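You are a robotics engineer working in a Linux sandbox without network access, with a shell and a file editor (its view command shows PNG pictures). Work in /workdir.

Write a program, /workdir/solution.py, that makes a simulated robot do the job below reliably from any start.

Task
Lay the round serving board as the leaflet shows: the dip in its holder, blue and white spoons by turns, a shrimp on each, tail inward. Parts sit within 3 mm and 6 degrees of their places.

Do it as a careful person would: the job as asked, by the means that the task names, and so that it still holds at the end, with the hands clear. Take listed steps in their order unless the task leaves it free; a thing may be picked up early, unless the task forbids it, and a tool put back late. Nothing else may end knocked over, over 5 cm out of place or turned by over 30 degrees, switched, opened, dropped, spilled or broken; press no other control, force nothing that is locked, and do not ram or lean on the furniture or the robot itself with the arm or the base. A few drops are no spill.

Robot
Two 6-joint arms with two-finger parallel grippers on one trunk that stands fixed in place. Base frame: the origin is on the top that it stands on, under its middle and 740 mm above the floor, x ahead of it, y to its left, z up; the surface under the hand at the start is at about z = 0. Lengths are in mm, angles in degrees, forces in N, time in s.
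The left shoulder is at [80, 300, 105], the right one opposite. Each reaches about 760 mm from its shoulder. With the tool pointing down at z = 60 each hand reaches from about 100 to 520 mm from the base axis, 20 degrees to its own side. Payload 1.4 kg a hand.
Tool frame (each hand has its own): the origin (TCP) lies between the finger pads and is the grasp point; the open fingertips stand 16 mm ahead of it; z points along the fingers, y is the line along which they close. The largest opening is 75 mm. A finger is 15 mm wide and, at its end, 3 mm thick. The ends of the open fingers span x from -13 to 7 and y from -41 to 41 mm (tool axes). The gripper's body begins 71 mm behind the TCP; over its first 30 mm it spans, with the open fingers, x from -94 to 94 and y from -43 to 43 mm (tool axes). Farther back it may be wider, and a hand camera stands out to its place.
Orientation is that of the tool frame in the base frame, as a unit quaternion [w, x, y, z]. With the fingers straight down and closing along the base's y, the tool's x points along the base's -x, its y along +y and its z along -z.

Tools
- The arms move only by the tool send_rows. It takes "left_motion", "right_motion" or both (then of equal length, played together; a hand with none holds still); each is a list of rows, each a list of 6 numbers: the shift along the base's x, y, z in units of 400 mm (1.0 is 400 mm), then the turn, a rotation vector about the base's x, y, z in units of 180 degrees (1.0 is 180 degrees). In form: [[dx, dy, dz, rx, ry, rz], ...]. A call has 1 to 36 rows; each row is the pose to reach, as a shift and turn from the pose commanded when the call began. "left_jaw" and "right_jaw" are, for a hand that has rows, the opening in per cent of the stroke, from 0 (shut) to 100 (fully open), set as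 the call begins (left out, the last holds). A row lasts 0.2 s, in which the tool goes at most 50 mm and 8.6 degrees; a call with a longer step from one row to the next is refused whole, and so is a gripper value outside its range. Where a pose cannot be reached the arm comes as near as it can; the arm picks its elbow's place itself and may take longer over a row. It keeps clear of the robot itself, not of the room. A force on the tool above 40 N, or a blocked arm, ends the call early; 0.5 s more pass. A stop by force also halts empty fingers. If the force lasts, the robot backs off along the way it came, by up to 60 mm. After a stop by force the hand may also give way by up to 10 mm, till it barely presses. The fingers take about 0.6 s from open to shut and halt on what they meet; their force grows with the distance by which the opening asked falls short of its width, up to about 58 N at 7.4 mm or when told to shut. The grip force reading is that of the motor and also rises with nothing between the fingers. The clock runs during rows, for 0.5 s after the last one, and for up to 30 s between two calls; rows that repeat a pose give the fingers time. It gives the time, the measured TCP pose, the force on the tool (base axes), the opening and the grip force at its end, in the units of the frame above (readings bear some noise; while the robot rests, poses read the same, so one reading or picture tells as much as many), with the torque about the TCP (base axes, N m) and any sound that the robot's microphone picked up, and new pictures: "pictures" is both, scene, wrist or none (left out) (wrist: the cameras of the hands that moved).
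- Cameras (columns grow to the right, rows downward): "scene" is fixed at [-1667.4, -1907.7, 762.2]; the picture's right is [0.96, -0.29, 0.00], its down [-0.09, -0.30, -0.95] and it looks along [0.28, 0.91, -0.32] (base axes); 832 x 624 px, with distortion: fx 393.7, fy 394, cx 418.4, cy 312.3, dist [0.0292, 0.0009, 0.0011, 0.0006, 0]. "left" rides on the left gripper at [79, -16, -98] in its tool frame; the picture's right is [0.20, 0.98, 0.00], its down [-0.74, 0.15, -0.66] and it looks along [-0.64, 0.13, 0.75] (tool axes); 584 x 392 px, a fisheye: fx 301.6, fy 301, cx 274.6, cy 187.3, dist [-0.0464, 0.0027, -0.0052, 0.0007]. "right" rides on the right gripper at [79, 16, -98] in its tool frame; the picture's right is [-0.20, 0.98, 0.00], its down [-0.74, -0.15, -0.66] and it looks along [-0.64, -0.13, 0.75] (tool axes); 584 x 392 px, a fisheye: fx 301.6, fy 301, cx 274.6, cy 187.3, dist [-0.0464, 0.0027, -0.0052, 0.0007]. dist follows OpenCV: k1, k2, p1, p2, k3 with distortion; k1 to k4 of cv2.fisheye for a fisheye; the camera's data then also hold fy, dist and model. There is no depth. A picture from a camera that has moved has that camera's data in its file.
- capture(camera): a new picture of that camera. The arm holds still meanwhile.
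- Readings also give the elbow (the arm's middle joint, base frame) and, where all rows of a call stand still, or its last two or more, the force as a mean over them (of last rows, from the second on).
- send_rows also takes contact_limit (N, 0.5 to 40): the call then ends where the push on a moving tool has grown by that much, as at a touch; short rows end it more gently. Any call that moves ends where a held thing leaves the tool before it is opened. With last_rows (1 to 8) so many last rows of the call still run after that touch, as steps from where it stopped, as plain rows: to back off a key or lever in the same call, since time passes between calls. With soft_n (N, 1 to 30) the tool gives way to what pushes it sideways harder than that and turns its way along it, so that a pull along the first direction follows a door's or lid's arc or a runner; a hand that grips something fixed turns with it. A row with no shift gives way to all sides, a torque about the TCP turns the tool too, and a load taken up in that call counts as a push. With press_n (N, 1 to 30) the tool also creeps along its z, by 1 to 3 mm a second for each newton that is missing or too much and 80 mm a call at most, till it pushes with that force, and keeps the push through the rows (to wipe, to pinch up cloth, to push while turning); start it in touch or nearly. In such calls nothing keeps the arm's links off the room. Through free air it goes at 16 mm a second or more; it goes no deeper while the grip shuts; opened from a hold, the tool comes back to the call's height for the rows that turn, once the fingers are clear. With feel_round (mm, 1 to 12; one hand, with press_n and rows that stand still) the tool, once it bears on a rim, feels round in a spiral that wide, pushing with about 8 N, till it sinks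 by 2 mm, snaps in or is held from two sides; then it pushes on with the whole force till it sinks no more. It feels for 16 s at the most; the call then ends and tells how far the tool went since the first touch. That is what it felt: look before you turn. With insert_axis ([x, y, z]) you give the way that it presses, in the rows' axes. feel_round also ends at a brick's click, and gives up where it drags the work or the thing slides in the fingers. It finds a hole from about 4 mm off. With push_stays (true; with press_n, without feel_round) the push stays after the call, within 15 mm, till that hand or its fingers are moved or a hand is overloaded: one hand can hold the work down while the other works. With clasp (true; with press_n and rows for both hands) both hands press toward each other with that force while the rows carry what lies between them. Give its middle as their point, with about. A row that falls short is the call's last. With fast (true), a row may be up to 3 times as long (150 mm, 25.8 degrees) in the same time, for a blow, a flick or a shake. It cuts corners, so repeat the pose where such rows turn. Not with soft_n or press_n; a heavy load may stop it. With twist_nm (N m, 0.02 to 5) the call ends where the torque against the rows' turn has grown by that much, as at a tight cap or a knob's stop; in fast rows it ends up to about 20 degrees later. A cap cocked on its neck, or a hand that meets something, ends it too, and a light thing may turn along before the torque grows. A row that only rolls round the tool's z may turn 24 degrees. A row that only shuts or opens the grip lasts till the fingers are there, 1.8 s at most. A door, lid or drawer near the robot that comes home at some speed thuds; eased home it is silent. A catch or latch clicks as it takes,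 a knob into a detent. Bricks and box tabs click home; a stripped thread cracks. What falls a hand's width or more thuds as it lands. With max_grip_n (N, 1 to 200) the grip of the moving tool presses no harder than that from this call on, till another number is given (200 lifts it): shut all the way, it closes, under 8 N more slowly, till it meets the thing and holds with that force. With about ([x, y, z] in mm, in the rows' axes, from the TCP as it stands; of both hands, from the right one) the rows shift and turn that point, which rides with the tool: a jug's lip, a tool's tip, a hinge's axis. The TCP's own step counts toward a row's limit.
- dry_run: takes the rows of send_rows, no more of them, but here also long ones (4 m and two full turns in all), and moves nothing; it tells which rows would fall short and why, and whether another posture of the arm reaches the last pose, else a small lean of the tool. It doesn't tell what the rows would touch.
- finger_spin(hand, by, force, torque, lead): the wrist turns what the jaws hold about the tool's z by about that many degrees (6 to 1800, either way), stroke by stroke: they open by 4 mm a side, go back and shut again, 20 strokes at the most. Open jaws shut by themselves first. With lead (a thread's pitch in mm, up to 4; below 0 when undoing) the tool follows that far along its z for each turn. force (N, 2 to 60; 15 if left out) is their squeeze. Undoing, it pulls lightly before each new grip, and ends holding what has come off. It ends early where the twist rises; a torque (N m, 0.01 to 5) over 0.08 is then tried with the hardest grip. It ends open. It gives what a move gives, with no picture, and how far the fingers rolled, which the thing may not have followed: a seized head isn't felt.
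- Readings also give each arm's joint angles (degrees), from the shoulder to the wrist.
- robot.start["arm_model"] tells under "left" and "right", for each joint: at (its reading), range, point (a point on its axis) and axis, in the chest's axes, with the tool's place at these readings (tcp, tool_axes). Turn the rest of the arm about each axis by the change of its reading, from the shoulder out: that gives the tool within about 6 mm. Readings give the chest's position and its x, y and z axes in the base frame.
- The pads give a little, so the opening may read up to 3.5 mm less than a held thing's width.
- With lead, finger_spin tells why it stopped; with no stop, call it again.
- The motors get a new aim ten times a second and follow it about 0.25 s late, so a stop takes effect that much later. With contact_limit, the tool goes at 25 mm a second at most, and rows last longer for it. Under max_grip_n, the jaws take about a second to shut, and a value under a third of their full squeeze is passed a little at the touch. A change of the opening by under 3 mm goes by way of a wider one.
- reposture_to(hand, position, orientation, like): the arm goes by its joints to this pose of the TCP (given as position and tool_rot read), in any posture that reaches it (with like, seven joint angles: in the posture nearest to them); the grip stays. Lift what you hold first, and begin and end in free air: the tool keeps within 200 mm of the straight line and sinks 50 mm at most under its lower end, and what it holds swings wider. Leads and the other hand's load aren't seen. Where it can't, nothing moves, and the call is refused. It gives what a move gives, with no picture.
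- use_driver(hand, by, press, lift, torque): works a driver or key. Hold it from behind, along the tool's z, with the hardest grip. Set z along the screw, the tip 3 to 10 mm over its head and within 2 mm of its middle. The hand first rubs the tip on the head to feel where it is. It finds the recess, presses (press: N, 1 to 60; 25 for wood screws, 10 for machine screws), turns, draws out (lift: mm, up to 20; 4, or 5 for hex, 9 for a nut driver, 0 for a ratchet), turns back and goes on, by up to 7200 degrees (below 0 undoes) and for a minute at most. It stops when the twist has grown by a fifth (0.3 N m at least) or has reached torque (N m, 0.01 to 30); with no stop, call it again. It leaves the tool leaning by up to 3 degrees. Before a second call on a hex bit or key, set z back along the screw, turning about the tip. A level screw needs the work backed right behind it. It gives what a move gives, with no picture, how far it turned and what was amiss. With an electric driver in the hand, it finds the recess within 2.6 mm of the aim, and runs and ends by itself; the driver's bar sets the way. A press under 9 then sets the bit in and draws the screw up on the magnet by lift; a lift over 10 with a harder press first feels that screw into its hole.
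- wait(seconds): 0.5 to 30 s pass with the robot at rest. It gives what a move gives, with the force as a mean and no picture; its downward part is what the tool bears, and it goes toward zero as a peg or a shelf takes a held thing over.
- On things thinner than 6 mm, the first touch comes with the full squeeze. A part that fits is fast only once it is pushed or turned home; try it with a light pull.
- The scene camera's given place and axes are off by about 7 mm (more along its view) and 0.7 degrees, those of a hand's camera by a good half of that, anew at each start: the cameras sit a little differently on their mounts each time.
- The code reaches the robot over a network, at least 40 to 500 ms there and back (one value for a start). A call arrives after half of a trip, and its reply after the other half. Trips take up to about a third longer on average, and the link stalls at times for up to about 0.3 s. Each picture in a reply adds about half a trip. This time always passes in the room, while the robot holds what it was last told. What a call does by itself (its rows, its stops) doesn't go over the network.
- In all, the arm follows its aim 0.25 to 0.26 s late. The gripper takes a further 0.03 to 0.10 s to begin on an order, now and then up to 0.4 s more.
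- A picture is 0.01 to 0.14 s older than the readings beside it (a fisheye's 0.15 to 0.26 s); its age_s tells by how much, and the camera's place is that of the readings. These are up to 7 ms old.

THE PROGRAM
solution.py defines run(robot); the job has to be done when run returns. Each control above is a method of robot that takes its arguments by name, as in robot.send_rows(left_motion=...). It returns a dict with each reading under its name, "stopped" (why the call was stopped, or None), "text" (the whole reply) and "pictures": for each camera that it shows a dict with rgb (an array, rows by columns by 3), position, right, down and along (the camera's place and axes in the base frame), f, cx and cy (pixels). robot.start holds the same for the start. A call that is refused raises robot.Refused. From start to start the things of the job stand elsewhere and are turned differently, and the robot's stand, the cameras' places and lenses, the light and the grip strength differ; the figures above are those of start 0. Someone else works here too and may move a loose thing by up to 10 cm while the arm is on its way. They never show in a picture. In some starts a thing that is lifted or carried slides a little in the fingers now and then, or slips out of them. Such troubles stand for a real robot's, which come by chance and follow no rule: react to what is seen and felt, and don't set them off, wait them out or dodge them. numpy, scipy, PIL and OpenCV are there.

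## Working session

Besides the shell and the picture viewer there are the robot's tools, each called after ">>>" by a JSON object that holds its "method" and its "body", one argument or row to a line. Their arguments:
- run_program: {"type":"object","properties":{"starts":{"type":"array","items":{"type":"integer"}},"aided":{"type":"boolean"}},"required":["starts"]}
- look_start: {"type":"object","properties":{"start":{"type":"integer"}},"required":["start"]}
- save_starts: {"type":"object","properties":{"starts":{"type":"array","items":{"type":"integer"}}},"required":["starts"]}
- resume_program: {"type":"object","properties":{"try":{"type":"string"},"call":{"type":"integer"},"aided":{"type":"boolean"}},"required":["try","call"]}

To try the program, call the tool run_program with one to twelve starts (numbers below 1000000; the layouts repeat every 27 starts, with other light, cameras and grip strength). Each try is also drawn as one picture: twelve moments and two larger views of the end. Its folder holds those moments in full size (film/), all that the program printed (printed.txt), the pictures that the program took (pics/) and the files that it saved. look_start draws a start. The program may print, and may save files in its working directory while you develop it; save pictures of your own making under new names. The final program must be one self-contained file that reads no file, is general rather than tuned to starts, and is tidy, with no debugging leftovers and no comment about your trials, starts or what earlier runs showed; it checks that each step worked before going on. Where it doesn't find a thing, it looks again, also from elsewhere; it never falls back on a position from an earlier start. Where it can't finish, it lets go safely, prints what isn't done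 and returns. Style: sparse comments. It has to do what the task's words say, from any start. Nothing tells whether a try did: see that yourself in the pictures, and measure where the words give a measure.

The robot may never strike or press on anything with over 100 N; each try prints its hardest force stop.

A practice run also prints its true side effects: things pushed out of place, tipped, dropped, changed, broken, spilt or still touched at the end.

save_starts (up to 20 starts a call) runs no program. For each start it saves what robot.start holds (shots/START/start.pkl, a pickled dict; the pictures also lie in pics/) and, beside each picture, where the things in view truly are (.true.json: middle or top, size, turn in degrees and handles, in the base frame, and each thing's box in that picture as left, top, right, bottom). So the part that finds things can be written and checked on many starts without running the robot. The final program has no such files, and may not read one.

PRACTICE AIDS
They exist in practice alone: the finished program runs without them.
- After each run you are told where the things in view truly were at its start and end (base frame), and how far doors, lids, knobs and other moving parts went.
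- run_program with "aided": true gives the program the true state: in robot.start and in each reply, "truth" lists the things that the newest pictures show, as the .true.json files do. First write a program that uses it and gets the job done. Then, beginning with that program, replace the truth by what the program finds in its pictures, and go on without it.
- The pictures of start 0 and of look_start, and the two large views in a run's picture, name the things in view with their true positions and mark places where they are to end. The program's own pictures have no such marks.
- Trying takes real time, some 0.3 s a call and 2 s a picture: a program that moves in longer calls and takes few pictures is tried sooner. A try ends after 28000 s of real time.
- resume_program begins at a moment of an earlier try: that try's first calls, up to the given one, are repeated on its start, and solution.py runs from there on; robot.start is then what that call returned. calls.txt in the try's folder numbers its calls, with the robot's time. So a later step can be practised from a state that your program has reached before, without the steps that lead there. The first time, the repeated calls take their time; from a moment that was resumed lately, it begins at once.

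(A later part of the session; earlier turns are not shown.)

```bash
cd /workdir && ls -la . src dev runs && wc -l src/*
```

```text
.:
total 52
drwxr-xr-x  9 agent agent  4096 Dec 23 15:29 .
drwxr-xr-x 22 root  root   4096 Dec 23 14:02 ..
drwxr-xr-x  2 agent agent  4096 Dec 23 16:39 dev
drwxr-xr-x  2 agent agent  4096 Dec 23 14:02 pics
drwxr-xr-x 29 agent agent  4096 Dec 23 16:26 runs
drwxr-xr-x 29 agent agent  4096 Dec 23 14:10 shots
-rw-r--r--  1 agent agent 13138 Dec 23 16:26 solution.py
drwxr-xr-x  2 agent agent  4096 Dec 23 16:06 src
drwxr-xr-x  3 agent agent  4096 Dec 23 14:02 start0
drwxr-xr-x  2 agent agent  4096 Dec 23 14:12 view

dev:
total 225308
drwxr-xr-x 2 agent agent      4096 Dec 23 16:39 .
drwxr-xr-x 9 agent agent      4096 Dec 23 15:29 ..
-rw-r--r-- 1 agent agent       820 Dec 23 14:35 b1.py
-rw-r--r-- 1 agent agent   2775901 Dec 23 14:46 b2.pkl
-rw-r--r-- 1 agent agent      4585 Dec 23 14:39 b2.py
-rw-r--r-- 1 agent agent   2826353 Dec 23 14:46 b3.pkl
-rw-r--r-- 1 agent agent      1292 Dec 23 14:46 b3.py
-rw-r--r-- 1 agent agent       490 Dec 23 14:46 b4.py
-rw-r--r-- 1 agent agent      2351 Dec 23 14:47 b5.py
-rw-r--r-- 1 agent agent       712 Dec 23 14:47 b6.py
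-rw-r--r-- 1 agent agent      3946 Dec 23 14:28 base.py
-rw-r--r-- 1 agent agent 223389900 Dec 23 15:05 c1.pkl
-rw-r--r-- 1 agent agent      2626 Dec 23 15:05 c1.py
-rw-r--r-- 1 agent agent       923 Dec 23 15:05 c2.py
-rw-r--r-- 1 agent agent   1488910 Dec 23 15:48 col.pkl
-rw-r--r-- 1 agent agent       758 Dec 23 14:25 ex1.py
-rw-r--r-- 1 agent agent      2072 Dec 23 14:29 ex2.py
-rw-r--r-- 1 agent agent      3358 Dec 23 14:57 ex3.py
-rw-r--r-- 1 agent agent      1155 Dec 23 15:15 ex4.py
-rw-r--r-- 1 agent agent      2128 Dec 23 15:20 ex5.py
-rw-r--r-- 1 agent agent       552 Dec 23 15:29 ex6.py
-rw-r--r-- 1 agent agent      3182 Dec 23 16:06 ex7.py
-rw-r--r-- 1 agent agent       722 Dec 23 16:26 ex8.py
-rw-r--r-- 1 agent agent      1179 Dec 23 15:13 f1.py
-rw-r--r-- 1 agent agent      3095 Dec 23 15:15 f2.py
-rw-r--r-- 1 agent agent       386 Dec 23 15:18 j1.py
-rw-r--r-- 1 agent agent       248 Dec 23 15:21 j2.py
-rw-r--r-- 1 agent agent      1268 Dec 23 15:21 j3.py
-rw-r--r-- 1 agent agent       772 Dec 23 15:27 j4.py
-rw-r--r-- 1 agent agent       510 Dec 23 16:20 j5.py
-rw-r--r-- 1 agent agent       873 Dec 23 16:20 j6.py
-rw-r--r-- 1 agent agent       571 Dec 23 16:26 j7.py
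-rw-r--r-- 1 agent agent      1128 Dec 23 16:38 j8.py
-rw-r--r-- 1 agent agent       791 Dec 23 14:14 kin.py
-rw-r--r-- 1 agent agent      1479 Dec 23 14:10 layouts.py
-rw-r--r-- 1 agent agent       932 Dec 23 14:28 leaf.py
-rw-r--r-- 1 agent agent       614 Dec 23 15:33 lg.py
-rw-r--r-- 1 agent agent      5520 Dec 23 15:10 m1.py
-rw-r--r-- 1 agent agent       620 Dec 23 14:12 mont.py
-rw-r--r-- 1 agent agent      1340 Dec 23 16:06 notes.py
-rw-r--r-- 1 agent agent      2605 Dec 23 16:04 p1.py
-rw-r--r-- 1 agent agent       988 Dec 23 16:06 rec.py
-rw-r--r-- 1 agent agent      6484 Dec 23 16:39 s39.pkl
-rw-r--r-- 1 agent agent      6640 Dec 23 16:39 s40.pkl
-rw-r--r-- 1 agent agent      6640 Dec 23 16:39 s46.pkl
-rw-r--r-- 1 agent agent      6796 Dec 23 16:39 s53.pkl
-rw-r--r-- 1 agent agent       679 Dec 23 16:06 t1.py
-rw-r--r-- 1 agent agent       647 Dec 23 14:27 util.py
-rw-r--r-- 1 agent agent      1431 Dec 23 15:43 v1.py
-rw-r--r-- 1 agent agent      3789 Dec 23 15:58 v2.py
-rw-r--r-- 1 agent agent      1012 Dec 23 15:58 v3.py
-rw-r--r-- 1 agent agent      1919 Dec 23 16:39 v4.py

runs:
total 116
drwxr-xr-x 29 agent agent 4096 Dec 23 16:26 .
drwxr-xr-x  9 agent agent 4096 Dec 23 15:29 ..
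drwxr-xr-x  3 agent agent 4096 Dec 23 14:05 002_start1
drwxr-xr-x  4 agent agent 4096 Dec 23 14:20 004_start0
drwxr-xr-x  4 agent agent 4096 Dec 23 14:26 005_start0
drwxr-xr-x  4 agent agent 4096 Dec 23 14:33 006_start10
drwxr-xr-x  4 agent agent 4096 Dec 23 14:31 006_start2
drwxr-xr-x  4 agent agent 4096 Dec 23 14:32 006_start3
drwxr-xr-x  4 agent agent 4096 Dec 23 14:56 007_start10
drwxr-xr-x  4 agent agent 4096 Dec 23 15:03 008_start9
drwxr-xr-x  4 agent agent 4096 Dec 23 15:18 009_start22
drwxr-xr-x  4 agent agent 4096 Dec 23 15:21 010_start10
drwxr-xr-x  4 agent agent 4096 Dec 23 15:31 011_start27
drwxr-xr-x  4 agent agent 4096 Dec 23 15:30 011_start28
drwxr-xr-x  4 agent agent 4096 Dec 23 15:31 011_start29
drwxr-xr-x  4 agent agent 4096 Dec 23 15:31 011_start30
drwxr-xr-x  4 agent agent 4096 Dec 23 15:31 011_start31
drwxr-xr-x  4 agent agent 4096 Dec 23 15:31 011_start32
drwxr-xr-x  4 agent agent 4096 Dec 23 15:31 011_start33
drwxr-xr-x  4 agent agent 4096 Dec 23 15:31 011_start34
drwxr-xr-x  4 agent agent 4096 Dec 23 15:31 011_start35
drwxr-xr-x  4 agent agent 4096 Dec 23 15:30 011_start36
drwxr-xr-x  4 agent agent 4096 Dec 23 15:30 011_start37
drwxr-xr-x  4 agent agent 4096 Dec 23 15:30 011_start38
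drwxr-xr-x  4 agent agent 4096 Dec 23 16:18 012_start39
drwxr-xr-x  4 agent agent 4096 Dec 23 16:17 012_start40
drwxr-xr-x  4 agent agent 4096 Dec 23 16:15 012_start46
drwxr-xr-x  4 agent agent 4096 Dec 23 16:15 012_start53
drwxr-xr-x  4 agent agent 4096 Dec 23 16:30 013_start11

src:
total 68
drwxr-xr-x 2 agent agent  4096 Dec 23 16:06 .
drwxr-xr-x 9 agent agent  4096 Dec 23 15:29 ..
-rw-r--r-- 1 agent agent  2359 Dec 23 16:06 10_geometry.py
-rw-r--r-- 1 agent agent  3764 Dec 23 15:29 20_kinematics.py
-rw-r--r-- 1 agent agent  5504 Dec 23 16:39 30_arm.py
-rw-r--r-- 1 agent agent  3911 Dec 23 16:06 40_shapes.py
-rw-r--r-- 1 agent agent 18229 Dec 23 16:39 50_vision.py
-rw-r--r-- 1 agent agent  8173 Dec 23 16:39 60_plan.py
-rw-r--r-- 1 agent agent  9223 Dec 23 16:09 70_scene.py
   92 src/10_geometry.py
   89 src/20_kinematics.py
  117 src/30_arm.py
   97 src/40_shapes.py
  365 src/50_vision.py
  169 src/60_plan.py
  200 src/70_scene.py
 1129 total
```

```bash
cd /workdir && cat src/10_geometry.py src/20_kinematics.py src/30_arm.py src/40_shapes.py
```

```text
"""Lays the round serving board: holder, dip, blue spoons, white spoons, shrimps.

The arms first look over the table and calibrate themselves on what they see. Each part is then
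found by its outline, carried level, measured in the fingers, set down and checked.
Lengths are in mm, angles in degrees; a pose is a 4 x 4 matrix.
"""
import contextlib
import copy
import functools
import itertools

import cv2
import numpy as np
from scipy.ndimage import gaussian_filter1d
from scipy.optimize import least_squares, linear_sum_assignment
from scipy.spatial import ConvexHull, cKDTree
from scipy.spatial.transform import Rotation

norm = np.linalg.norm
inv = np.linalg.inv


class Trouble(Exception):
    """A step did not work out."""


# Geometry

def turn(axis, angle):
    a = np.radians(angle)
    i, j = (axis + 1) % 3, (axis + 2) % 3
    pose = np.tile(np.eye(4), np.shape(a) + (1, 1))
    pose[..., i, i] = pose[..., j, j] = np.cos(a)
    pose[..., j, i] = np.sin(a)
    pose[..., i, j] = -np.sin(a)
    return pose


def shift(x=0.0, y=0.0, z=0.0):
    pose = np.tile(np.eye(4), np.broadcast(x, y, z).shape + (1, 1))
    pose[..., 0, 3], pose[..., 1, 3], pose[..., 2, 3] = x, y, z
    return pose


def frame(rotation, position):
    pose = shift(*position)
    pose[:3, :3] = rotation.as_matrix()
    return pose


def apply(pose, points):
    return np.asarray(points) @ np.swapaxes(pose[..., :3, :3], -1, -2) + pose[..., None, :3, 3]


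def nudge(pose, step):
    """The pose shifted by step[:3] and turned about its own origin by step[3:], in outer axes."""
    moved = pose.copy()
    moved[:3, :3] = cv2.Rodrigues(np.radians(np.asarray(step[3:], float)))[0] @ pose[:3, :3]
    moved[:3, 3] += step[:3]
    return moved


def between(a, b):
    """The step that nudges pose a to pose b."""
    spin = Rotation.from_matrix(b[:3, :3] @ a[:3, :3].T).as_rotvec(degrees=True)
    return np.r_[b[:3, 3] - a[:3, 3], spin]


def wrap(angle, period=360):
    return (angle + period / 2) % period - period / 2


def bearing(y, x):
    return np.degrees(np.arctan2(y, x))


def yaw_of(pose):
    return bearing(pose[..., 1, 0], pose[..., 0, 0])


def tilt_of(pose):
    return np.degrees(np.arccos(np.clip(pose[..., 2, 2], -1, 1)))


def unit(v):
    return v / (norm(v, axis=-1, keepdims=True) + 1e-12)


def apart(a, b):
    return norm(a[:2, 3] - b[:2, 3])


# Kinematics, in the frame of an arm's foot at shoulder height

UPPER, FORE, FORE_RISE, WRIST, CRANK, HAND = 264.0, 245.0, 60.0, 74.0, 44.0, 166.3
JOINT_MIN = np.array([-148, -88, -88, -88, -88, -118.0])
JOINT_MAX = np.array([148, 118, 85, 88, 88, 118.0])
DOWN = turn(1, 180)
STROKE = 75.0


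def links(q):
    """Poses of upper arm, forearm, wrist and tool."""
    q = np.moveaxis(np.asarray(q, float), -1, 0)
    upper = turn(2, q[0]) @ shift(20) @ turn(1, q[1])
    fore = upper @ shift(z=UPPER) @ turn(1, q[2])
    wrist = fore @ shift(FORE, 0, FORE_RISE) @ turn(1, q[3])
    roll = wrist @ shift(WRIST) @ turn(2, q[4]) @ turn(0, q[5])
    return upper, fore, wrist, roll @ (shift(HAND, 0, -CRANK) @ turn(1, 90))


def wrist_centre(tool):
    return tool[..., :3, 3] - CRANK * tool[..., :3, 0] - HAND * tool[..., :3, 2]


def joints_for(tool):
    """Joint angles for tool poses, NaN beyond reach."""
    w = wrist_centre(tool)
    swing = bearing(w[..., 1], w[..., 0])
    m = turn(2, -swing) @ tool @ turn(1, -90)
    pitch = np.arctan2(-m[..., 2, 0], m[..., 0, 0])
    r = np.hypot(w[..., 0], w[..., 1]) - 20 - WRIST * np.cos(pitch)
    z = w[..., 2] + WRIST * np.sin(pitch)
    fore, span = np.hypot(FORE, FORE_RISE), np.hypot(r, z)
    with np.errstate(invalid="ignore"):
        lean = np.arccos((UPPER**2 + span**2 - fore**2) / (2 * UPPER * span))
        bend = np.arccos((span**2 - UPPER**2 - fore**2) / (2 * UPPER * fore))
    shoulder = bearing(r, z) - np.degrees(lean)
    elbow = np.degrees(bend) - bearing(FORE, FORE_RISE)
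    side = np.degrees(np.arcsin(np.clip(m[..., 1, 0], -1, 1)))
    roll = bearing(-m[..., 1, 2], m[..., 1, 1])
    return np.stack([swing, shoulder, elbow, np.degrees(pitch) - shoulder - elbow, side, roll], -1)


def joint_room(q):
    """Degrees left to the nearest joint stop or to a stretched elbow."""
    room = np.minimum(q - JOINT_MIN, JOINT_MAX - q).min(-1)
    return np.nan_to_num(np.minimum(room, q[..., 2] + 66), nan=-90)


def to_polar(tool):
    """Wrist bearing and radius, tool height, tool yaw against the arm, tool pitch and roll."""
    w = wrist_centre(tool)
    swing = bearing(w[1], w[0])
    yaw, pitch, roll = Rotation.from_matrix((tool @ DOWN)[:3, :3]).as_euler("ZYX", degrees=True)
    return np.array([swing, np.hypot(w[0], w[1]), tool[2, 3], wrap(yaw - swing), pitch, roll])


def from_polar(polar):
    swing, radius, height, yaw, pitch, roll = np.moveaxis(polar, -1, 0)
    tool = turn(2, swing + yaw) @ turn(1, pitch) @ turn(0, roll) @ DOWN
    w = wrist_centre(tool)
    a = np.radians(swing)
    return shift(radius * np.cos(a) - w[..., 0], radius * np.sin(a) - w[..., 1], height) @ tool


def beads(a, b, count):
    """Balls (x, y, z, radius) strung from a to b."""
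    return np.linspace(a, b, count)


UPPER_BALLS = beads((0, 0, 0, 38), (0, 0, UPPER, 36), 12)
FORE_BALLS = np.vstack([[(25, 0, 30, 42)], beads((60, 0, 60, 36), (FORE, 0, 60, 34), 7)])
WRIST_BALLS = np.array([(37, 0, 0, 33), (40, 0, 40, 26), (74, 0, 45, 31), (74, 0, 72, 33)])


def hand_balls(opening, sign):
    finger = np.vstack([
        beads((-5, 1.3, 10.5, 2.5), (4, 1.3, 10.5, 2.5), 3),
        beads((-12, 2, 3, 3), (4, 2, 3, 3), 4),
        beads((-22, 3.5, -9, 4), (3, 3.5, -9, 4), 4),
        beads((-32, 6, -23, 6), (1, 6, -23, 6), 4),
        beads((-48, 10, -40, 9), (-1, 10, -40, 9), 4),
        beads((-87, 14, -63, 12), (-3, 14, -63, 12), 6)]) + (0, opening / 2, 0, 0)
    side = np.vstack([finger, beads((-80, 30, -82, 15), (-8, 30, -82, 15), 4)])
    return np.vstack([side, side * (1, -1, 1, 1),
                      beads((-44, 0, -105, 32), (-44, 0, -HAND, 32), 3),
                      beads((0, 0, -125, 9), (60, -12 * sign, -116, 9), 4),
                      [(87, -17 * sign, -108, 21)]])


# One arm: its readings, its calibration and its moves

# Calibration: joint zeros (6), camera mount (6), foot shift (3), foot tilt (2) and the lens
# (focal length, its excess in y, centre (2), distortion).
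CAL_MEAN = np.array([0, .4, -.2, .6, 0, 0, 0, 0, 0, 0, 0, 0, 0, 0, -4, 0, -.6, 0, 0, 0, 0, 0])
CAL_SPREAD = np.array([.5, .5, .5, 2, 2, 2, 3, 3, 3, .3, .3, .3, 6, 5, 3, .6, .6, 4, 1, 3, 3, .01])
BACKLASH = np.array([.15, .02, 0, .03, .07, .06])
FRICTION = np.array([.33, .55, .4, .35, .3, .33])
REST = np.array([0, -25, 22, 83, 0, 0.0])


class Arm:
    def __init__(self, robot, side):
        self.robot, self.side = robot, side
        self.sign = s = 1 if side == "left" else -1
        self.foot = shift(60, 300 * s, 105)
        axes = [[.2034 * s, -.7385, -.6428], [.9791, .1534 * s, .1334 * s], [0, -.6565, .7543]]
        self.mount = frame(Rotation.from_matrix(axes), (78.5, -16.3 * s, -99.8))
        self.tip = np.eye(4)
        self.grey = np.full(3, 80, np.float32)
        self.cal = CAL_MEAN.copy()
        self.play = np.zeros(6)
        self.q = None
        self.read(robot.start)
        self.aim = self.q.copy()

    def read(self, reply, path=()):
        s, side = self.sign, self.side
        a = reply[side + "_joint angles"]
        direct = np.array([-s * a[0], a[1], a[3] - 90, a[4], s * (a[5] - 90), -s * a[6]])
        probe = links(direct + np.vstack([np.zeros(6), .1 * np.eye(6)]))[3][:, :3, 3]
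        slope = (probe[1:] - probe[0]) / .1
        miss = reply[side + "_position"] - self.foot[:3, 3] - probe[0]
        q = direct + np.linalg.solve(slope @ slope.T + 12 * np.eye(6), slope @ miss)
        if self.q is not None:
            link = self.q + self.play
            for row in path:
                passed = np.clip(link, row - BACKLASH, row + BACKLASH)
                link = np.where(abs(row - q) > 1.2, passed, link)
            self.play = np.clip(link - q, -BACKLASH, BACKLASH)
        self.q = q
        self.opening = reply[side + "_gripper_width"]

    def base(self, cal=None):
        cal = self.cal if cal is None else cal
        return nudge(self.foot, np.r_[cal[12:17], 0])

    def camera_mount(self, cal=None):
        return nudge(np.eye(4), (self.cal if cal is None else cal)[6:12]) @ self.mount

    def bias(self, q, cal=None):
        """True minus read joint angles: zero offsets and the droop of the wrist."""
        bias = np.zeros(np.shape(q)) + (self.cal if cal is None else cal)[:6]
        pitch = np.radians(q[..., 1:4].sum(-1))
        bias[..., 3] += .35 * np.cos(pitch)
        bias[..., 4] -= .27 * np.sin(np.radians(q[..., 4])) * np.sin(pitch)
        return bias

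    def tool(self, q=None, cal=None):
        """The true pose of the tool at these (or the present) readings."""
        q = self.q + self.play if q is None else q
        return self.base(cal) @ links(q + self.bias(q, cal))[3] @ self.tip

    def solve(self, tool):
        q = joints_for(inv(self.base()) @ tool @ inv(self.tip))
        return q - self.bias(q - self.cal[:6])

    def balls(self, q, opening):
        """Centres and radii of the balls that cover upper arm, forearm, wrist and hand."""
        groups = UPPER_BALLS, FORE_BALLS, WRIST_BALLS, hand_balls(opening, self.sign)
        poses = [self.base() @ link for link in links(q + self.bias(q))]
        poses[3] = poses[3] @ self.tip
        return [(apply(pose, group[:, :3]), group[:, 3]) for pose, group in zip(poses, groups)]

    def rows(self, path):
        poses = links(np.vstack([self.aim, path]))[3]
        return [(between(poses[0], pose) / np.repeat([400, 180], 3)).tolist() for pose in poses[1:]]


def paced(path, step=42.0, swing=7.8):
    """Rows along a dense joint path, short enough for the robot, and eased at both ends."""
    tool = links(path)[3]
    cosine = (np.einsum("nij,nij->n", tool[1:, :3, :3], tool[:-1, :3, :3]) - 1) / 2
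    cost = np.max([norm(np.diff(tool[:, :3, 3], axis=0), axis=1) / step,
                   np.degrees(np.arccos(np.clip(cosine, -1, 1))) / swing,
                   abs(np.diff(path, axis=0)).max(1) / (1.3 * swing)], 0)
    run = np.r_[0, np.cumsum(cost + 1e-9)]
    total = run[-1]
    marks = [total]
    if total > .8:
        marks = np.r_[np.linspace(.4, total - .3, int(np.ceil(total - .7)) + 1), total]
    return np.stack([np.interp(marks, run, joint) for joint in path.T], 1)


def drive(paths, opening=None, **options):
    """Sends joint paths ({arm: rows}) and returns the last reply. Raises Trouble on a stop."""
    count = max(len(path) for path in paths.values())
    pictures = options.pop("pictures", "none")
    for begin in range(0, count, 36):
        index = np.arange(begin, min(begin + 36, count))
        parts = {arm: np.asarray(path)[np.minimum(index, len(path) - 1)]
                 for arm, path in paths.items()}
        for arm, part in parts.items():
            options[arm.side + "_motion"] = arm.rows(part)
            if opening is not None and begin == 0:
                options[arm.side + "_jaw"] = float(np.clip(100 * opening / STROKE, 0, 100))
            else:
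                options.pop(arm.side + "_jaw", None)
        reply = arm.robot.send_rows(pictures=pictures if begin + 36 >= count else "none", **options)
        for arm, part in parts.items():
            arm.read(reply, () if reply["stopped"] else part)
            arm.aim = arm.q.copy() if reply["stopped"] else part[-1].copy()
        if reply["stopped"]:
            raise Trouble(reply["stopped"])
    return reply


# The things: convex pieces, each with the colour that it shows at its outline

BOARD_RADIUS, BOARD_TOP, SEAT_RING, SEAT_FLOOR = 135.0, 23.0, 98.0, 20.0


def ring(a, b, z, count=36):
    t = np.linspace(0, 2 * np.pi, count, endpoint=False)
    return np.stack([a * np.cos(t), b * np.sin(t), np.full(count, z)], 1)


def lathe(profile, stretch=1.0, count=36):
    return np.vstack([ring(stretch * r, r, z, count) for r, z in profile])


def roll_shape(sections):
    return np.vstack([ring(r, .97 * r, x, 20)[:, [2, 0, 1]] + (0, 0, z) for x, r, z in sections])


def corners(xs, ys, zs):
    return np.array(list(itertools.product(xs, ys, zs)), float)


def spoon_shape(colour):
    bowl = lathe([(21.5, 19.7), (22.1, 18.4), (20.7, 10.3), (18.9, 6.3), (15.3, 3.3)], 1.51)
    handle = [corners([x], [-y, y], [z - 2, z]) for x, y, z in (
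        (31, 7.8, 17.6), (42, 7.3, 24.3), (52, 6.9, 30.1), (62, 7.6, 32.9),
        (72, 8.3, 33.9), (81, 8.0, 33.3), (84.3, 3.3, 34.0))]
    return [(colour, bowl)] + [(colour, np.vstack(pair)) for pair in zip(handle, handle[1:])]


def shrimp_shape():
    body = roll_shape([(-23, 11, 0), (-16, 13.4, 0), (16, 13.3, 0), (21.4, 10.6, 0)])
    neck = roll_shape([(-21, 8, -.9), (-35, 3.8, 6.5)])
    fin = np.array([(x, y, 6.3 - .49 * (x + 35) + z) for z in (-.8, .8) for x, y in (
        (-34, 0), (-35, 3), (-41, 7.3), (-47, 8.9), (-50, 6), (-48.6, 0))])
    return [("crust", body), ("flesh", neck), ("red", fin), ("red", fin * (1, -1, 1))]


def finger_shape(opening):
    cuts = [np.vstack([corners([x0], [y, y0], [z]), corners([x1], [y, y1], [z])])
            for z, x0, x1, y, y0, y1 in (
                (13.05, -3.8, 3.8, 0, 2, 2), (12.05, -7.1, 6.3, 0, 2.6, 2.6),
                (-13.15, -28.7, 5.6, .7, 6.7, 7.4), (-55.15, -66.3, 6, 3.5, 22, 24.5),
                (-72, -100, 7, 3.5, 24, 27))]
    return [("black", (np.vstack(piece) + (0, opening / 2, 0)) * (1, side, 1))
            for side in (-1, 1) for piece in (cuts[:3], cuts[2:])]


def seat_rims():
    """Points on the rims of the board's seats, and directions into the seats."""
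    sixths = turn(2, 60 * np.arange(6))
    points = [ring(23.5, 23.5, BOARD_TOP), *apply(sixths @ shift(SEAT_RING), ring(23.35, 14.5, BOARD_TOP))]
    inward = [ring(-1, -1, 0), *apply(sixths, ring(-14.5, -23.35, 0))]
    return np.vstack(points), unit(np.vstack(inward))


SEAT_RIMS = seat_rims()
SHAPES = {
    "board": [("wood", lathe([(134.7, BOARD_TOP - 1.15), (134.7, 0)], count=120))],
    "leaflet": [("white", np.vstack([corners([-6, 190], [-220, 220], [0]), corners([184], [-220, 220], [265])]))],
    "holder": [("copper", lathe([(28.5, 28), (27.8, 8), (26.2, 3.5)]))],
    "dip": [("white", lathe([(24, 41), (24, 1)]))],
    "blue spoon": spoon_shape("blue"),
    "white spoon": spoon_shape("white"),
    "shrimp": shrimp_shape(),
}
REST_HEIGHT = {"shrimp": 13.5}
ROUND = ("holder", "dip")


@functools.cache
def skin(kind):
    """Points that cover a thing's surface."""
    step = {"board": 7.0, "leaflet": 12.0}.get(kind, 4.0)
    cover = []
    for _, points in SHAPES[kind]:
        grid = corners(*(np.arange(lo, hi + step, step) for lo, hi in zip(points.min(0), points.max(0))))
        faces = ConvexHull(points).equations
        depth = grid @ faces[:, :3].T + faces[:, 3]
        near = abs(depth.max(1)) <= step / 2
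        cover += [points, (grid - depth.max(1)[:, None] * faces[depth.argmax(1), :3])[near]]
    return np.vstack(cover)


class Thing:
    def __init__(self, kind, pose, shape=None):
        self.kind, self.pose = kind, pose
        self.shape = shape or SHAPES[kind]
        self.points = np.vstack([points for _, points in self.shape])
        self.hidden_below = BOARD_TOP - 3 if kind == "board" else -np.inf
        self.seat = self.on_board = None

    @property
    def middle(self):
        return apply(self.pose, [(self.points.min(0) + self.points.max(0)) / 2])[0]
```

```bash
cd /workdir && cat src/50_vision.py
```

```text
# Pictures

# Lower bounds, upper bounds and their softness, for log brightness, log red/green and
# log green/blue, all taken against the colour of the table.
COLOURS = {
    "table": ((-.9, -.08, -.1), (.35, .1, .12), (.2, .06, .06)),
    "black": ((-9, -.5, -.5), (-.25, .5, .5), (.2, .1, .1)),
    "wood": ((.12, .14, .2), (9, .48, .7), (.3, .1, .15)),
    "white": ((.2, -.12, -.15), (9, .2, .17), (.7, .1, .1)),
    "china": ((.48, -.12, -.15), (9, .16, .15), (.8, .1, .1)),
    "blue": ((-9, -9, -9), (9, .1, -.22), (.2, .1, .3)),
    "copper": ((-9, .34, 0), (9, 9, 9), (.2, .3, .1)),
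    "crust": ((-9, .22, .48), (9, .62, 9), (.2, .1, .4)),
    "flesh": ((.4, .17, 0), (9, .6, .33), (.5, .1, .1)),
    "red": ((-.2, .56, 0), (9, 9, .85), (.2, .3, .1)),
}


def tones(rgb):
    r, g, b = np.moveaxis(np.log(rgb + .08), -1, 0)
    return np.stack([(r + g) / 2 - .08, r - g, g - b], -1)


def likeness(tone, bounds):
    inside = np.minimum(tone - bounds[..., 0, :], bounds[..., 1, :] - tone) / bounds[..., 2, :]
    return np.clip(inside.min(-1) + .5, 0, 1)


def sample(image, pixels):
    return cv2.remap(image, pixels.astype(np.float32), None, cv2.INTER_LINEAR)


class View:
    """A picture from an arm's camera. Its slack is what the joints were off when it was taken."""

    def __init__(self, arm, picture):
        self.arm, self.q, self.opening = arm, arm.q + arm.play, arm.opening
        self.rgb = cv2.GaussianBlur(picture["rgb"].astype(np.float32), (0, 0), .6)
        self.stated = np.r_[[picture[key] for key in ("f", "fy", "cx", "cy")], picture["dist"]]
        self.slack = np.zeros(6)
        self.free = np.ones(self.rgb.shape[:2], np.float32)
        self.update()
        self.slope = np.stack([between(self.pose, arm.tool(self.q, cal) @ arm.camera_mount(cal))
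                               for cal in arm.cal + .01 * np.eye(17, len(arm.cal))], 1) / .01

    def update(self):
        self.tool = self.arm.tool(self.q + self.slack)
        self.pose = self.tool @ self.arm.camera_mount()
        self.eye = self.pose[:3, 3]
        f, excess, *rest = self.arm.cal[17:]
        true = self.stated + np.r_[f, f + excess, rest, 0, 0, 0]
        self.focal, self.centre, self.lens = true[:2], true[2:4], np.r_[true[:3:-1], 1]

    def project(self, points):
        v = (points - self.eye) @ self.pose[:3, :3]
        across = np.hypot(v[..., 0], v[..., 1]) + 1e-9
        angle = np.minimum(np.arctan2(across, v[..., 2]), 1.6)
        scale = angle * np.polyval(self.lens, angle**2) / across
        return v[..., :2] * scale[..., None] * self.focal + self.centre

    def hit(self, pixels, height):
        """Where the rays through these pixels meet a level plane."""
        m = (pixels - self.centre) / self.focal
        angle = bent = norm(m, axis=-1, keepdims=True) + 1e-9
        for _ in range(6):
            angle = bent / np.polyval(self.lens, np.minimum(angle, 1.6)**2)
        ray = np.concatenate([m * np.sin(angle) / bent, np.cos(angle)], -1) @ self.pose[:3, :3].T
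        return self.eye + ray * (height - self.eye[2]) / np.minimum(ray[..., 2:], -.02)

    def paint(self, image, thing, value):
        for _, points in thing.shape:
            pixels = self.project(apply(thing.pose, points))
            cv2.fillConvexPoly(image, cv2.convexHull(np.round(pixels).astype(np.int32)), value)

    def mask(self, balls=()):
        """Marks what the lens's edge, the own hand and these balls hide."""
        free = np.zeros(self.rgb.shape[:2], np.uint8)
        cv2.circle(free, np.round(self.centre).astype(int), 300, 1, -1)
        body = [("black", corners([-60, 7], [y, y + 15], [-71, -95])) for y in range(-60, 60, 15)]
        self.paint(free, Thing("hand", self.tool, finger_shape(self.opening) + body), 0)
        for centres, radii in balls:
            ahead = unit(centres - self.eye) @ self.pose[:3, 2] > .3
            sizes = 1.15 * self.focal[0] * radii / norm(centres - self.eye, axis=1)
            for pixel, size in zip(self.project(centres[ahead]), sizes[ahead]):
                cv2.circle(free, np.round(pixel).astype(int), int(size), 0, -1)
        self.free = cv2.erode(free, np.ones((5, 5)), borderValue=0).astype(np.float32)

    def shows(self, thing):
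        way = thing.middle - self.eye
        if norm(way) > 520 or -way[2] < .4 * norm(way):
            return False
        return sample(self.free, self.project(apply(thing.pose, thing.points))[None]).mean() > .1

    def clearness(self, place, size):
        """About 1 for an open, steep view of the place's surroundings from 300 mm."""
        around = place * (1, 1, 0) + ring(size, size, 20) * np.linspace(0, 1, 4)[:, None, None]
        distance = max(norm(place - self.eye), 200)
        return sample(self.free, self.project(around)).mean()**3 * self.eye[2] * 300**2 / distance**3

    def past(self, thing):
        """This view, less what the thing hides."""
        view = copy.copy(self)
        cover = np.zeros_like(self.free)
        self.paint(cover, thing, 1)
        view.free = self.free * (1 - cv2.dilate(cover, np.ones((5, 5))))
        return view

    def colour_map(self, colour):
        tone = tones(self.rgb / self.arm.grey)
        return likeness(tone, np.float32(COLOURS[colour])) * self.free


def outline(view, thing, count=110):
    """Points on the thing's outline, their pixels, outward normals and colour bounds."""
    points = apply(thing.pose, thing.points)
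    ahead = unit(points.mean(0) - view.eye)
    right = unit(np.cross(view.pose[:3, 1], ahead))
    plane = np.stack([right, np.cross(ahead, right)])
    flat = view.focal[0] * (points - view.eye) @ plane.T / ((points - view.eye) @ ahead)[:, None]
    hulls, begin = [], 0
    for _, piece in thing.shape:
        part = flat[begin:begin + len(piece)].astype(np.float32)
        hulls.append(begin + cv2.convexHull(part, returnPoints=False)[:, 0])
        begin += len(piece)
    sizes = [len(hull) for hull in hulls]
    a, b = np.concatenate(hulls), np.concatenate([np.roll(hull, -1) for hull in hulls])
    side = flat[b] - flat[a]
    out = unit(side[:, ::-1] * (1, -1))
    run = np.r_[0, np.cumsum(norm(side, axis=1) + 1e-9)]
    count = min(count * min(len(hulls), 1.5), run[-1] / 2)
    at = np.interp(np.arange(.5, count - .1) * run[-1] / count, run, np.arange(len(run)))
    k, part = at.astype(int), at[:, None] % 1
    beyond = (flat[a[k]] + part * side[k] + .7 * out[k]) @ out.T - (out * flat[a]).sum(1)
    bare = np.maximum.reduceat(beyond, np.cumsum([0] + sizes[:-1]), axis=1).min(1) > 0
    k, part = k[bare], part[bare]
    points = points[a[k]] * (1 - part) + points[b[k]] * part
    along = side[k] @ plane
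    bounds = np.repeat([COLOURS[colour] for colour, _ in thing.shape], sizes, 0)[k]
    if thing.kind == "board":
        rims, inward = SEAT_RIMS
        points = np.vstack([points, apply(thing.pose, rims)])
        along = np.vstack([along, np.cross(inward, (0, 0, 1)) @ thing.pose[:3, :3].T])
        bounds = np.broadcast_to(COLOURS["wood"], (len(points), 3, 3))
    pixels = view.project(points)
    normals = unit((view.project(points + .1 * unit(along)) - pixels)[:, ::-1] * (1, -1))
    keep = points[:, 2] > thing.hidden_below
    return points[keep], pixels[keep], normals[keep], bounds[keep]


class Sight:
    """The edges that a view shows within reach (pixels) of a thing's outline."""

    def __init__(self, view, thing, reach):
        self.view, self.thing = view, thing
        points, pixels, normals, bounds = outline(view, thing)
        self.share = self.quality = self.count = 0
        if not len(points):
            return
        steps = np.arange(-reach - 4, reach + 4.1, .5)
        strips = pixels[:, None] + normals[:, None] * steps[:, None]
        rgb = sample(view.rgb, strips) / view.arm.grey
        free = sample(view.free, strips) > .99
        like = gaussian_filter1d(likeness(tones(rgb), bounds[:, None]), 1.2, axis=1)
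        fall = (like[:, 3:-13] - like[:, 13:-3]) * (free[:, 4:-12] & free[:, 12:-4])
        change = norm(gaussian_filter1d(rgb, 1.2, axis=1, order=1), axis=2)
        peak = (change[:, 8:-8] >= change[:, 7:-9]) & (change[:, 8:-8] > change[:, 9:-7])
        score = np.where(peak & (fall > .3), fall * np.sqrt(change[:, 8:-8]), 0)
        j = score.argmax(1) + 8
        before, top, after = (change[np.arange(len(j)), j + d] for d in (-1, 0, 1))
        offset = steps[j] + .25 * (before - after) / np.minimum(before - 2 * top + after, -1e-9)
        middle = len(steps) // 2
        seen = free[:, middle - 4:middle + 5].all(1)
        found = seen & (score.max(1) > 0)
        pixels_per_mm = view.focal[0] / norm(points - view.eye, axis=1)
        noise = np.hypot(.3, ROUGHNESS.get(thing.kind, .25) * pixels_per_mm)
        self.share, self.count = seen.mean(), found.sum()
        self.quality = (found & (abs(offset) < 1 + 1.5 * noise)).sum() / max(seen.sum(), 12)
        if thing.kind == "board":
            wall = ((view.project(points - (0, 0, 2.5)) - pixels) * normals).sum(1)
            noise = np.hypot(noise, np.maximum(wall, 0))
        self.points = apply(inv(thing.pose), points[found])
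        self.normals, self.noise = normals[found], np.hypot(noise[found], (reach - 2) / 3)
        self.edges = (pixels + normals * offset[:, None])[found]

    def equations(self):
        """Weighted misses, and their slopes for a nudge of the thing and for the calibration."""
        view, points = self.view, apply(self.thing.pose, self.points)
        probes = view.project(points + .01 * np.eye(4, 3, -1)[:, None])
        miss = ((probes - self.edges) * self.normals).sum(-1)
        push, miss = (miss[1:] - miss[0]).T / .01, miss[0]
        independent = min(1, (100 if self.thing.kind == "board" else 25) / self.count)
        weight = np.sqrt(independent / (self.noise**2 + .5 * miss**2))[:, None]
        slopes = [weight * np.c_[push, np.radians(np.cross(points - origin, push))]
                  for origin in (self.thing.pose[:3, 3], view.eye)]
        ray = (probes[0] - view.centre) / view.focal
        wider = (ray * self.normals).sum(1)
        by_lens = np.c_[wider, ray[:, 1] * self.normals[:, 1], self.normals, wider * (ray**2).sum(1) * view.focal[0]]
        return weight[:, 0] * miss, slopes[0], np.c_[-slopes[1] @ view.slope, weight * by_lens]


ROUGHNESS = {"board": .05, "shrimp": .6}
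SLACK = np.array([.12, .08, .08, .12, .12, .12])
RIGID = np.full(6, 1e-3)


def lying(thing):
    """The spread of the pose of a thing that lies on the table or the tray."""
    return np.array([30, 30, 2 if thing.kind == "shrimp" else .05, .05, .05, .01 if thing.kind in ROUND else 30])


def adjust(views, spreads, reaches=(6, 3, 2), arms=(), slack=SLACK):
    """Fits things ({thing: spread of its pose}), views and the arms' calibration to the edges."""
    sigma = {**spreads, **{view: slack for view in views}, **{arm: CAL_SPREAD for arm in arms}}
    ends = np.cumsum([len(s) for s in sigma.values()])
    index = {key: np.arange(end - len(sigma[key]), end) for key, end in zip(sigma, ends)}
    prior = np.concatenate(list(sigma.values()))**-2.0
    x = np.concatenate([np.zeros(6 * len(spreads))] + [view.slack for view in views]
                       + [arm.cal - CAL_MEAN for arm in arms])
    guess = {thing: thing.pose for thing in spreads}
    axes = {thing: np.kron(np.eye(2), turn(2, yaw_of(thing.pose))[:3, :3]) for thing in spreads}
    for reach in reaches:
        sights = [Sight(view, thing, reach) for view in views for thing in spreads if view.shows(thing)]
        for _ in range(2):
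            normal, pull = np.diag(prior), prior * x
            for sight in sights:
                if sight.count < 10 or reach < 3 and sight.quality < .3:
                    continue
                view, thing = sight.view, sight.thing
                miss, by_thing, by_cal = sight.equations()
                at = np.r_[index[thing], index[view], index.get(view.arm, [])].astype(int)
                slope = np.c_[by_thing @ axes[thing], by_cal[:, :6], by_cal][:, :len(at)]
                normal[np.ix_(at, at)] += slope.T @ slope
                pull[at] += slope.T @ miss
            x = x - np.linalg.solve(normal, pull)
            for thing in spreads:
                thing.pose = nudge(guess[thing], axes[thing] @ x[index[thing]])
            for arm in arms:
                arm.cal = CAL_MEAN + x[index[arm]]
            for view in views:
                view.slack = x[index[view]]
                view.update()
    return sights


def align(view, thing, evidence, reach, step=2):
    """Slides the thing, level, to where its outline best parts its colours from others."""
    _, pixels, normals, bounds = outline(view, thing, 40)
    grid = np.arange(-reach, reach + 1, step)
    moves = corners(grid, grid, [0])[:, None, :2]
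    score = np.zeros(len(moves))
    for colour, image in evidence.items():
        own = (bounds == COLOURS[colour]).all((1, 2))
        if own.any():
            inner, outer = (sample(image, moves + pixels[own] + d * normals[own]) for d in (-3, 3))
            score += (inner * (sample(view.free, moves + pixels[own] + 3 * normals[own]) - outer)).sum(1)
    middle = thing.middle
    spot = view.hit(view.project(middle) + moves[score.argmax(), 0], middle[2])
    thing.pose = shift(*(spot - middle)) @ thing.pose
    return score.max() / max(len(pixels), 1)


def evidence_for(view, kind):
    return {colour: cv2.GaussianBlur(view.colour_map(colour), (0, 0), 1.2)
            for colour in {colour for colour, _ in SHAPES[kind]}}


CELL = 4.0


def cells(x0, x1, y0, y1):
    return np.stack(np.meshgrid(np.arange(x0, x1, CELL), np.arange(y0, y1, CELL), [0.0], indexing="ij"), -1)[:, :, 0]


TABLE = cells(-160, 720, -1020, 1020)


def top_view(views, area, colour, height):
    """How much the views show this colour over the cells: on average, and at the most."""
    total, weights, most = np.zeros((3,) + area.shape[:2])
    for view in views:
        way = area + (0, 0, height) - view.eye
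        near = (norm(way, axis=2) < 560) & (-way[..., 2] > .33 * norm(way, axis=2))
        pixels = np.full(area.shape[:2] + (2,), -9.0)
        pixels[near] = view.project(view.eye + way[near])
        near &= sample(view.free, pixels) > .99
        like = likeness(tones(sample(view.rgb, pixels)[near] / view.arm.grey), np.array(COLOURS[colour]))
        weight = -way[near, 2] * (300 / norm(way[near], axis=1))**3 / 300
        total[near] += weight * like
        weights[near] += weight
        most[near] = np.maximum(most[near], like)
    return total / (weights + .02), most


# The colour by which a thing is first noticed, the height where it shows and half its width.
PATCHES = {
    "board": ("wood", 23, 120), "holder": ("copper", 22, 28), "dip": ("red", 36, 18),
    "blue spoon": ("blue", 16, 24), "white spoon": ("china", 16, 24), "shrimp": ("crust", 16, 16),
}


def patches(views, area, kind):
    """Places where the thing's colour stands out, the clearest first."""
    colour, height, size = PATCHES[kind]
    mean, _ = top_view(views, area, colour, height)
    inner, outer = (cv2.GaussianBlur(mean, (0, 0), f * size / CELL) for f in (.5, 1.3))
    contrast = inner - outer
    peaks = (contrast >= cv2.dilate(contrast, np.ones((9, 9)))) & (contrast > .08)
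    return area[peaks][np.argsort(-contrast[peaks])]


def agreement(sights):
    """How well the outline was found, over all views that show it."""
    weights = [s.share**2 * (250 / norm(s.view.eye - s.thing.middle))**2 for s in sights]
    return np.dot(weights, [s.quality for s in sights]) / (sum(weights) + .05)


def recognise(views, kind, place):
    """The best fit of a part of this kind near the place, and its agreement."""
    views = sorted(views, key=lambda view: -view.clearness(place, 2 * PATCHES[kind][2]))[:6]
    evidence = evidence_for(views[0], kind)
    trials = [Thing(kind, shift(*place[:2], REST_HEIGHT.get(kind, 0)) @ turn(2, heading))
              for heading in ([0] if kind in ROUND else range(0, 360, 15))]
    reach = 2 * int(2600 / max(norm(place - views[0].eye), 150))
    scores = np.array([align(views[0], trial, evidence, reach) for trial in trials])
    scores[(scores < np.roll(scores, 1)) | (scores < np.roll(scores, -1))] = 0
    fits = [(None, 0)]
    for k in np.argsort(-scores)[:3]:
        if scores[k] > max(.1, .6 * scores.max()):
            thing = trials[k]
            align(views[0], thing, evidence, 6, 1)
            adjust([copy.copy(views[0])], {thing: lying(thing)}, (8, 4))
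            fits.append((thing, agreement(adjust([copy.copy(v) for v in views], {thing: lying(thing)}))))
    return max(fits, key=lambda fit: fit[1])


def board_in(view, guesses):
    """The board's pose as this view alone shows it, or None."""
    evidence = evidence_for(view, "board")
    board = max((Thing("board", pose) for pose in guesses), key=lambda b: align(view, b, evidence, 48, 3))
    sights = adjust([view], {board: np.array([30, 30, 30, 4, 4, 10])}, (8, 5, 3, 2), slack=RIGID)
    return board.pose if sights and sights[0].quality > .7 and sights[0].share > .35 else None


def find_leaflets(bare, views):
    """Leaflets, from their straight front edges and their ends on the table."""
    paper = np.clip(3 * top_view(views, TABLE, "white", 0)[0] - .3, 0, 1) * (1 - bare)
    window = cells(-80, 81, -260, 261)
    headings = np.arange(-12, 13, 2)
    scores = []
    for heading in headings:
        x, y, _ = np.moveaxis(window @ turn(2, heading)[:3, :3], -1, 0)
        face = (x > 0) & (x < 24) & (abs(y) < 210)
        before = (x <= 0) & (x > -12) & (abs(y) < 210)
        beside = (x > 0) & (x < 24) & (abs(abs(y) - 230) < 20)
        kernel = face / face.sum() - before / before.sum() - .2 * beside / beside.sum()
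        scores.append(cv2.filter2D(paper, -1, kernel) * (cv2.filter2D(bare, -1, before / before.sum()) > .2))
    best, leaflets = np.max(scores, 0), []
    while best.max() > .42:
        at = np.unravel_index(best.argmax(), best.shape)
        leaflets.append(Thing("leaflet", shift(*TABLE[at]) @ turn(2, headings[np.argmax(scores, 0)[at]])))
        leaflets[-1].score = best.max()
        best[norm((TABLE - TABLE[at]) * (2, 1, 1), axis=2) < 400] = 0
    return leaflets
```

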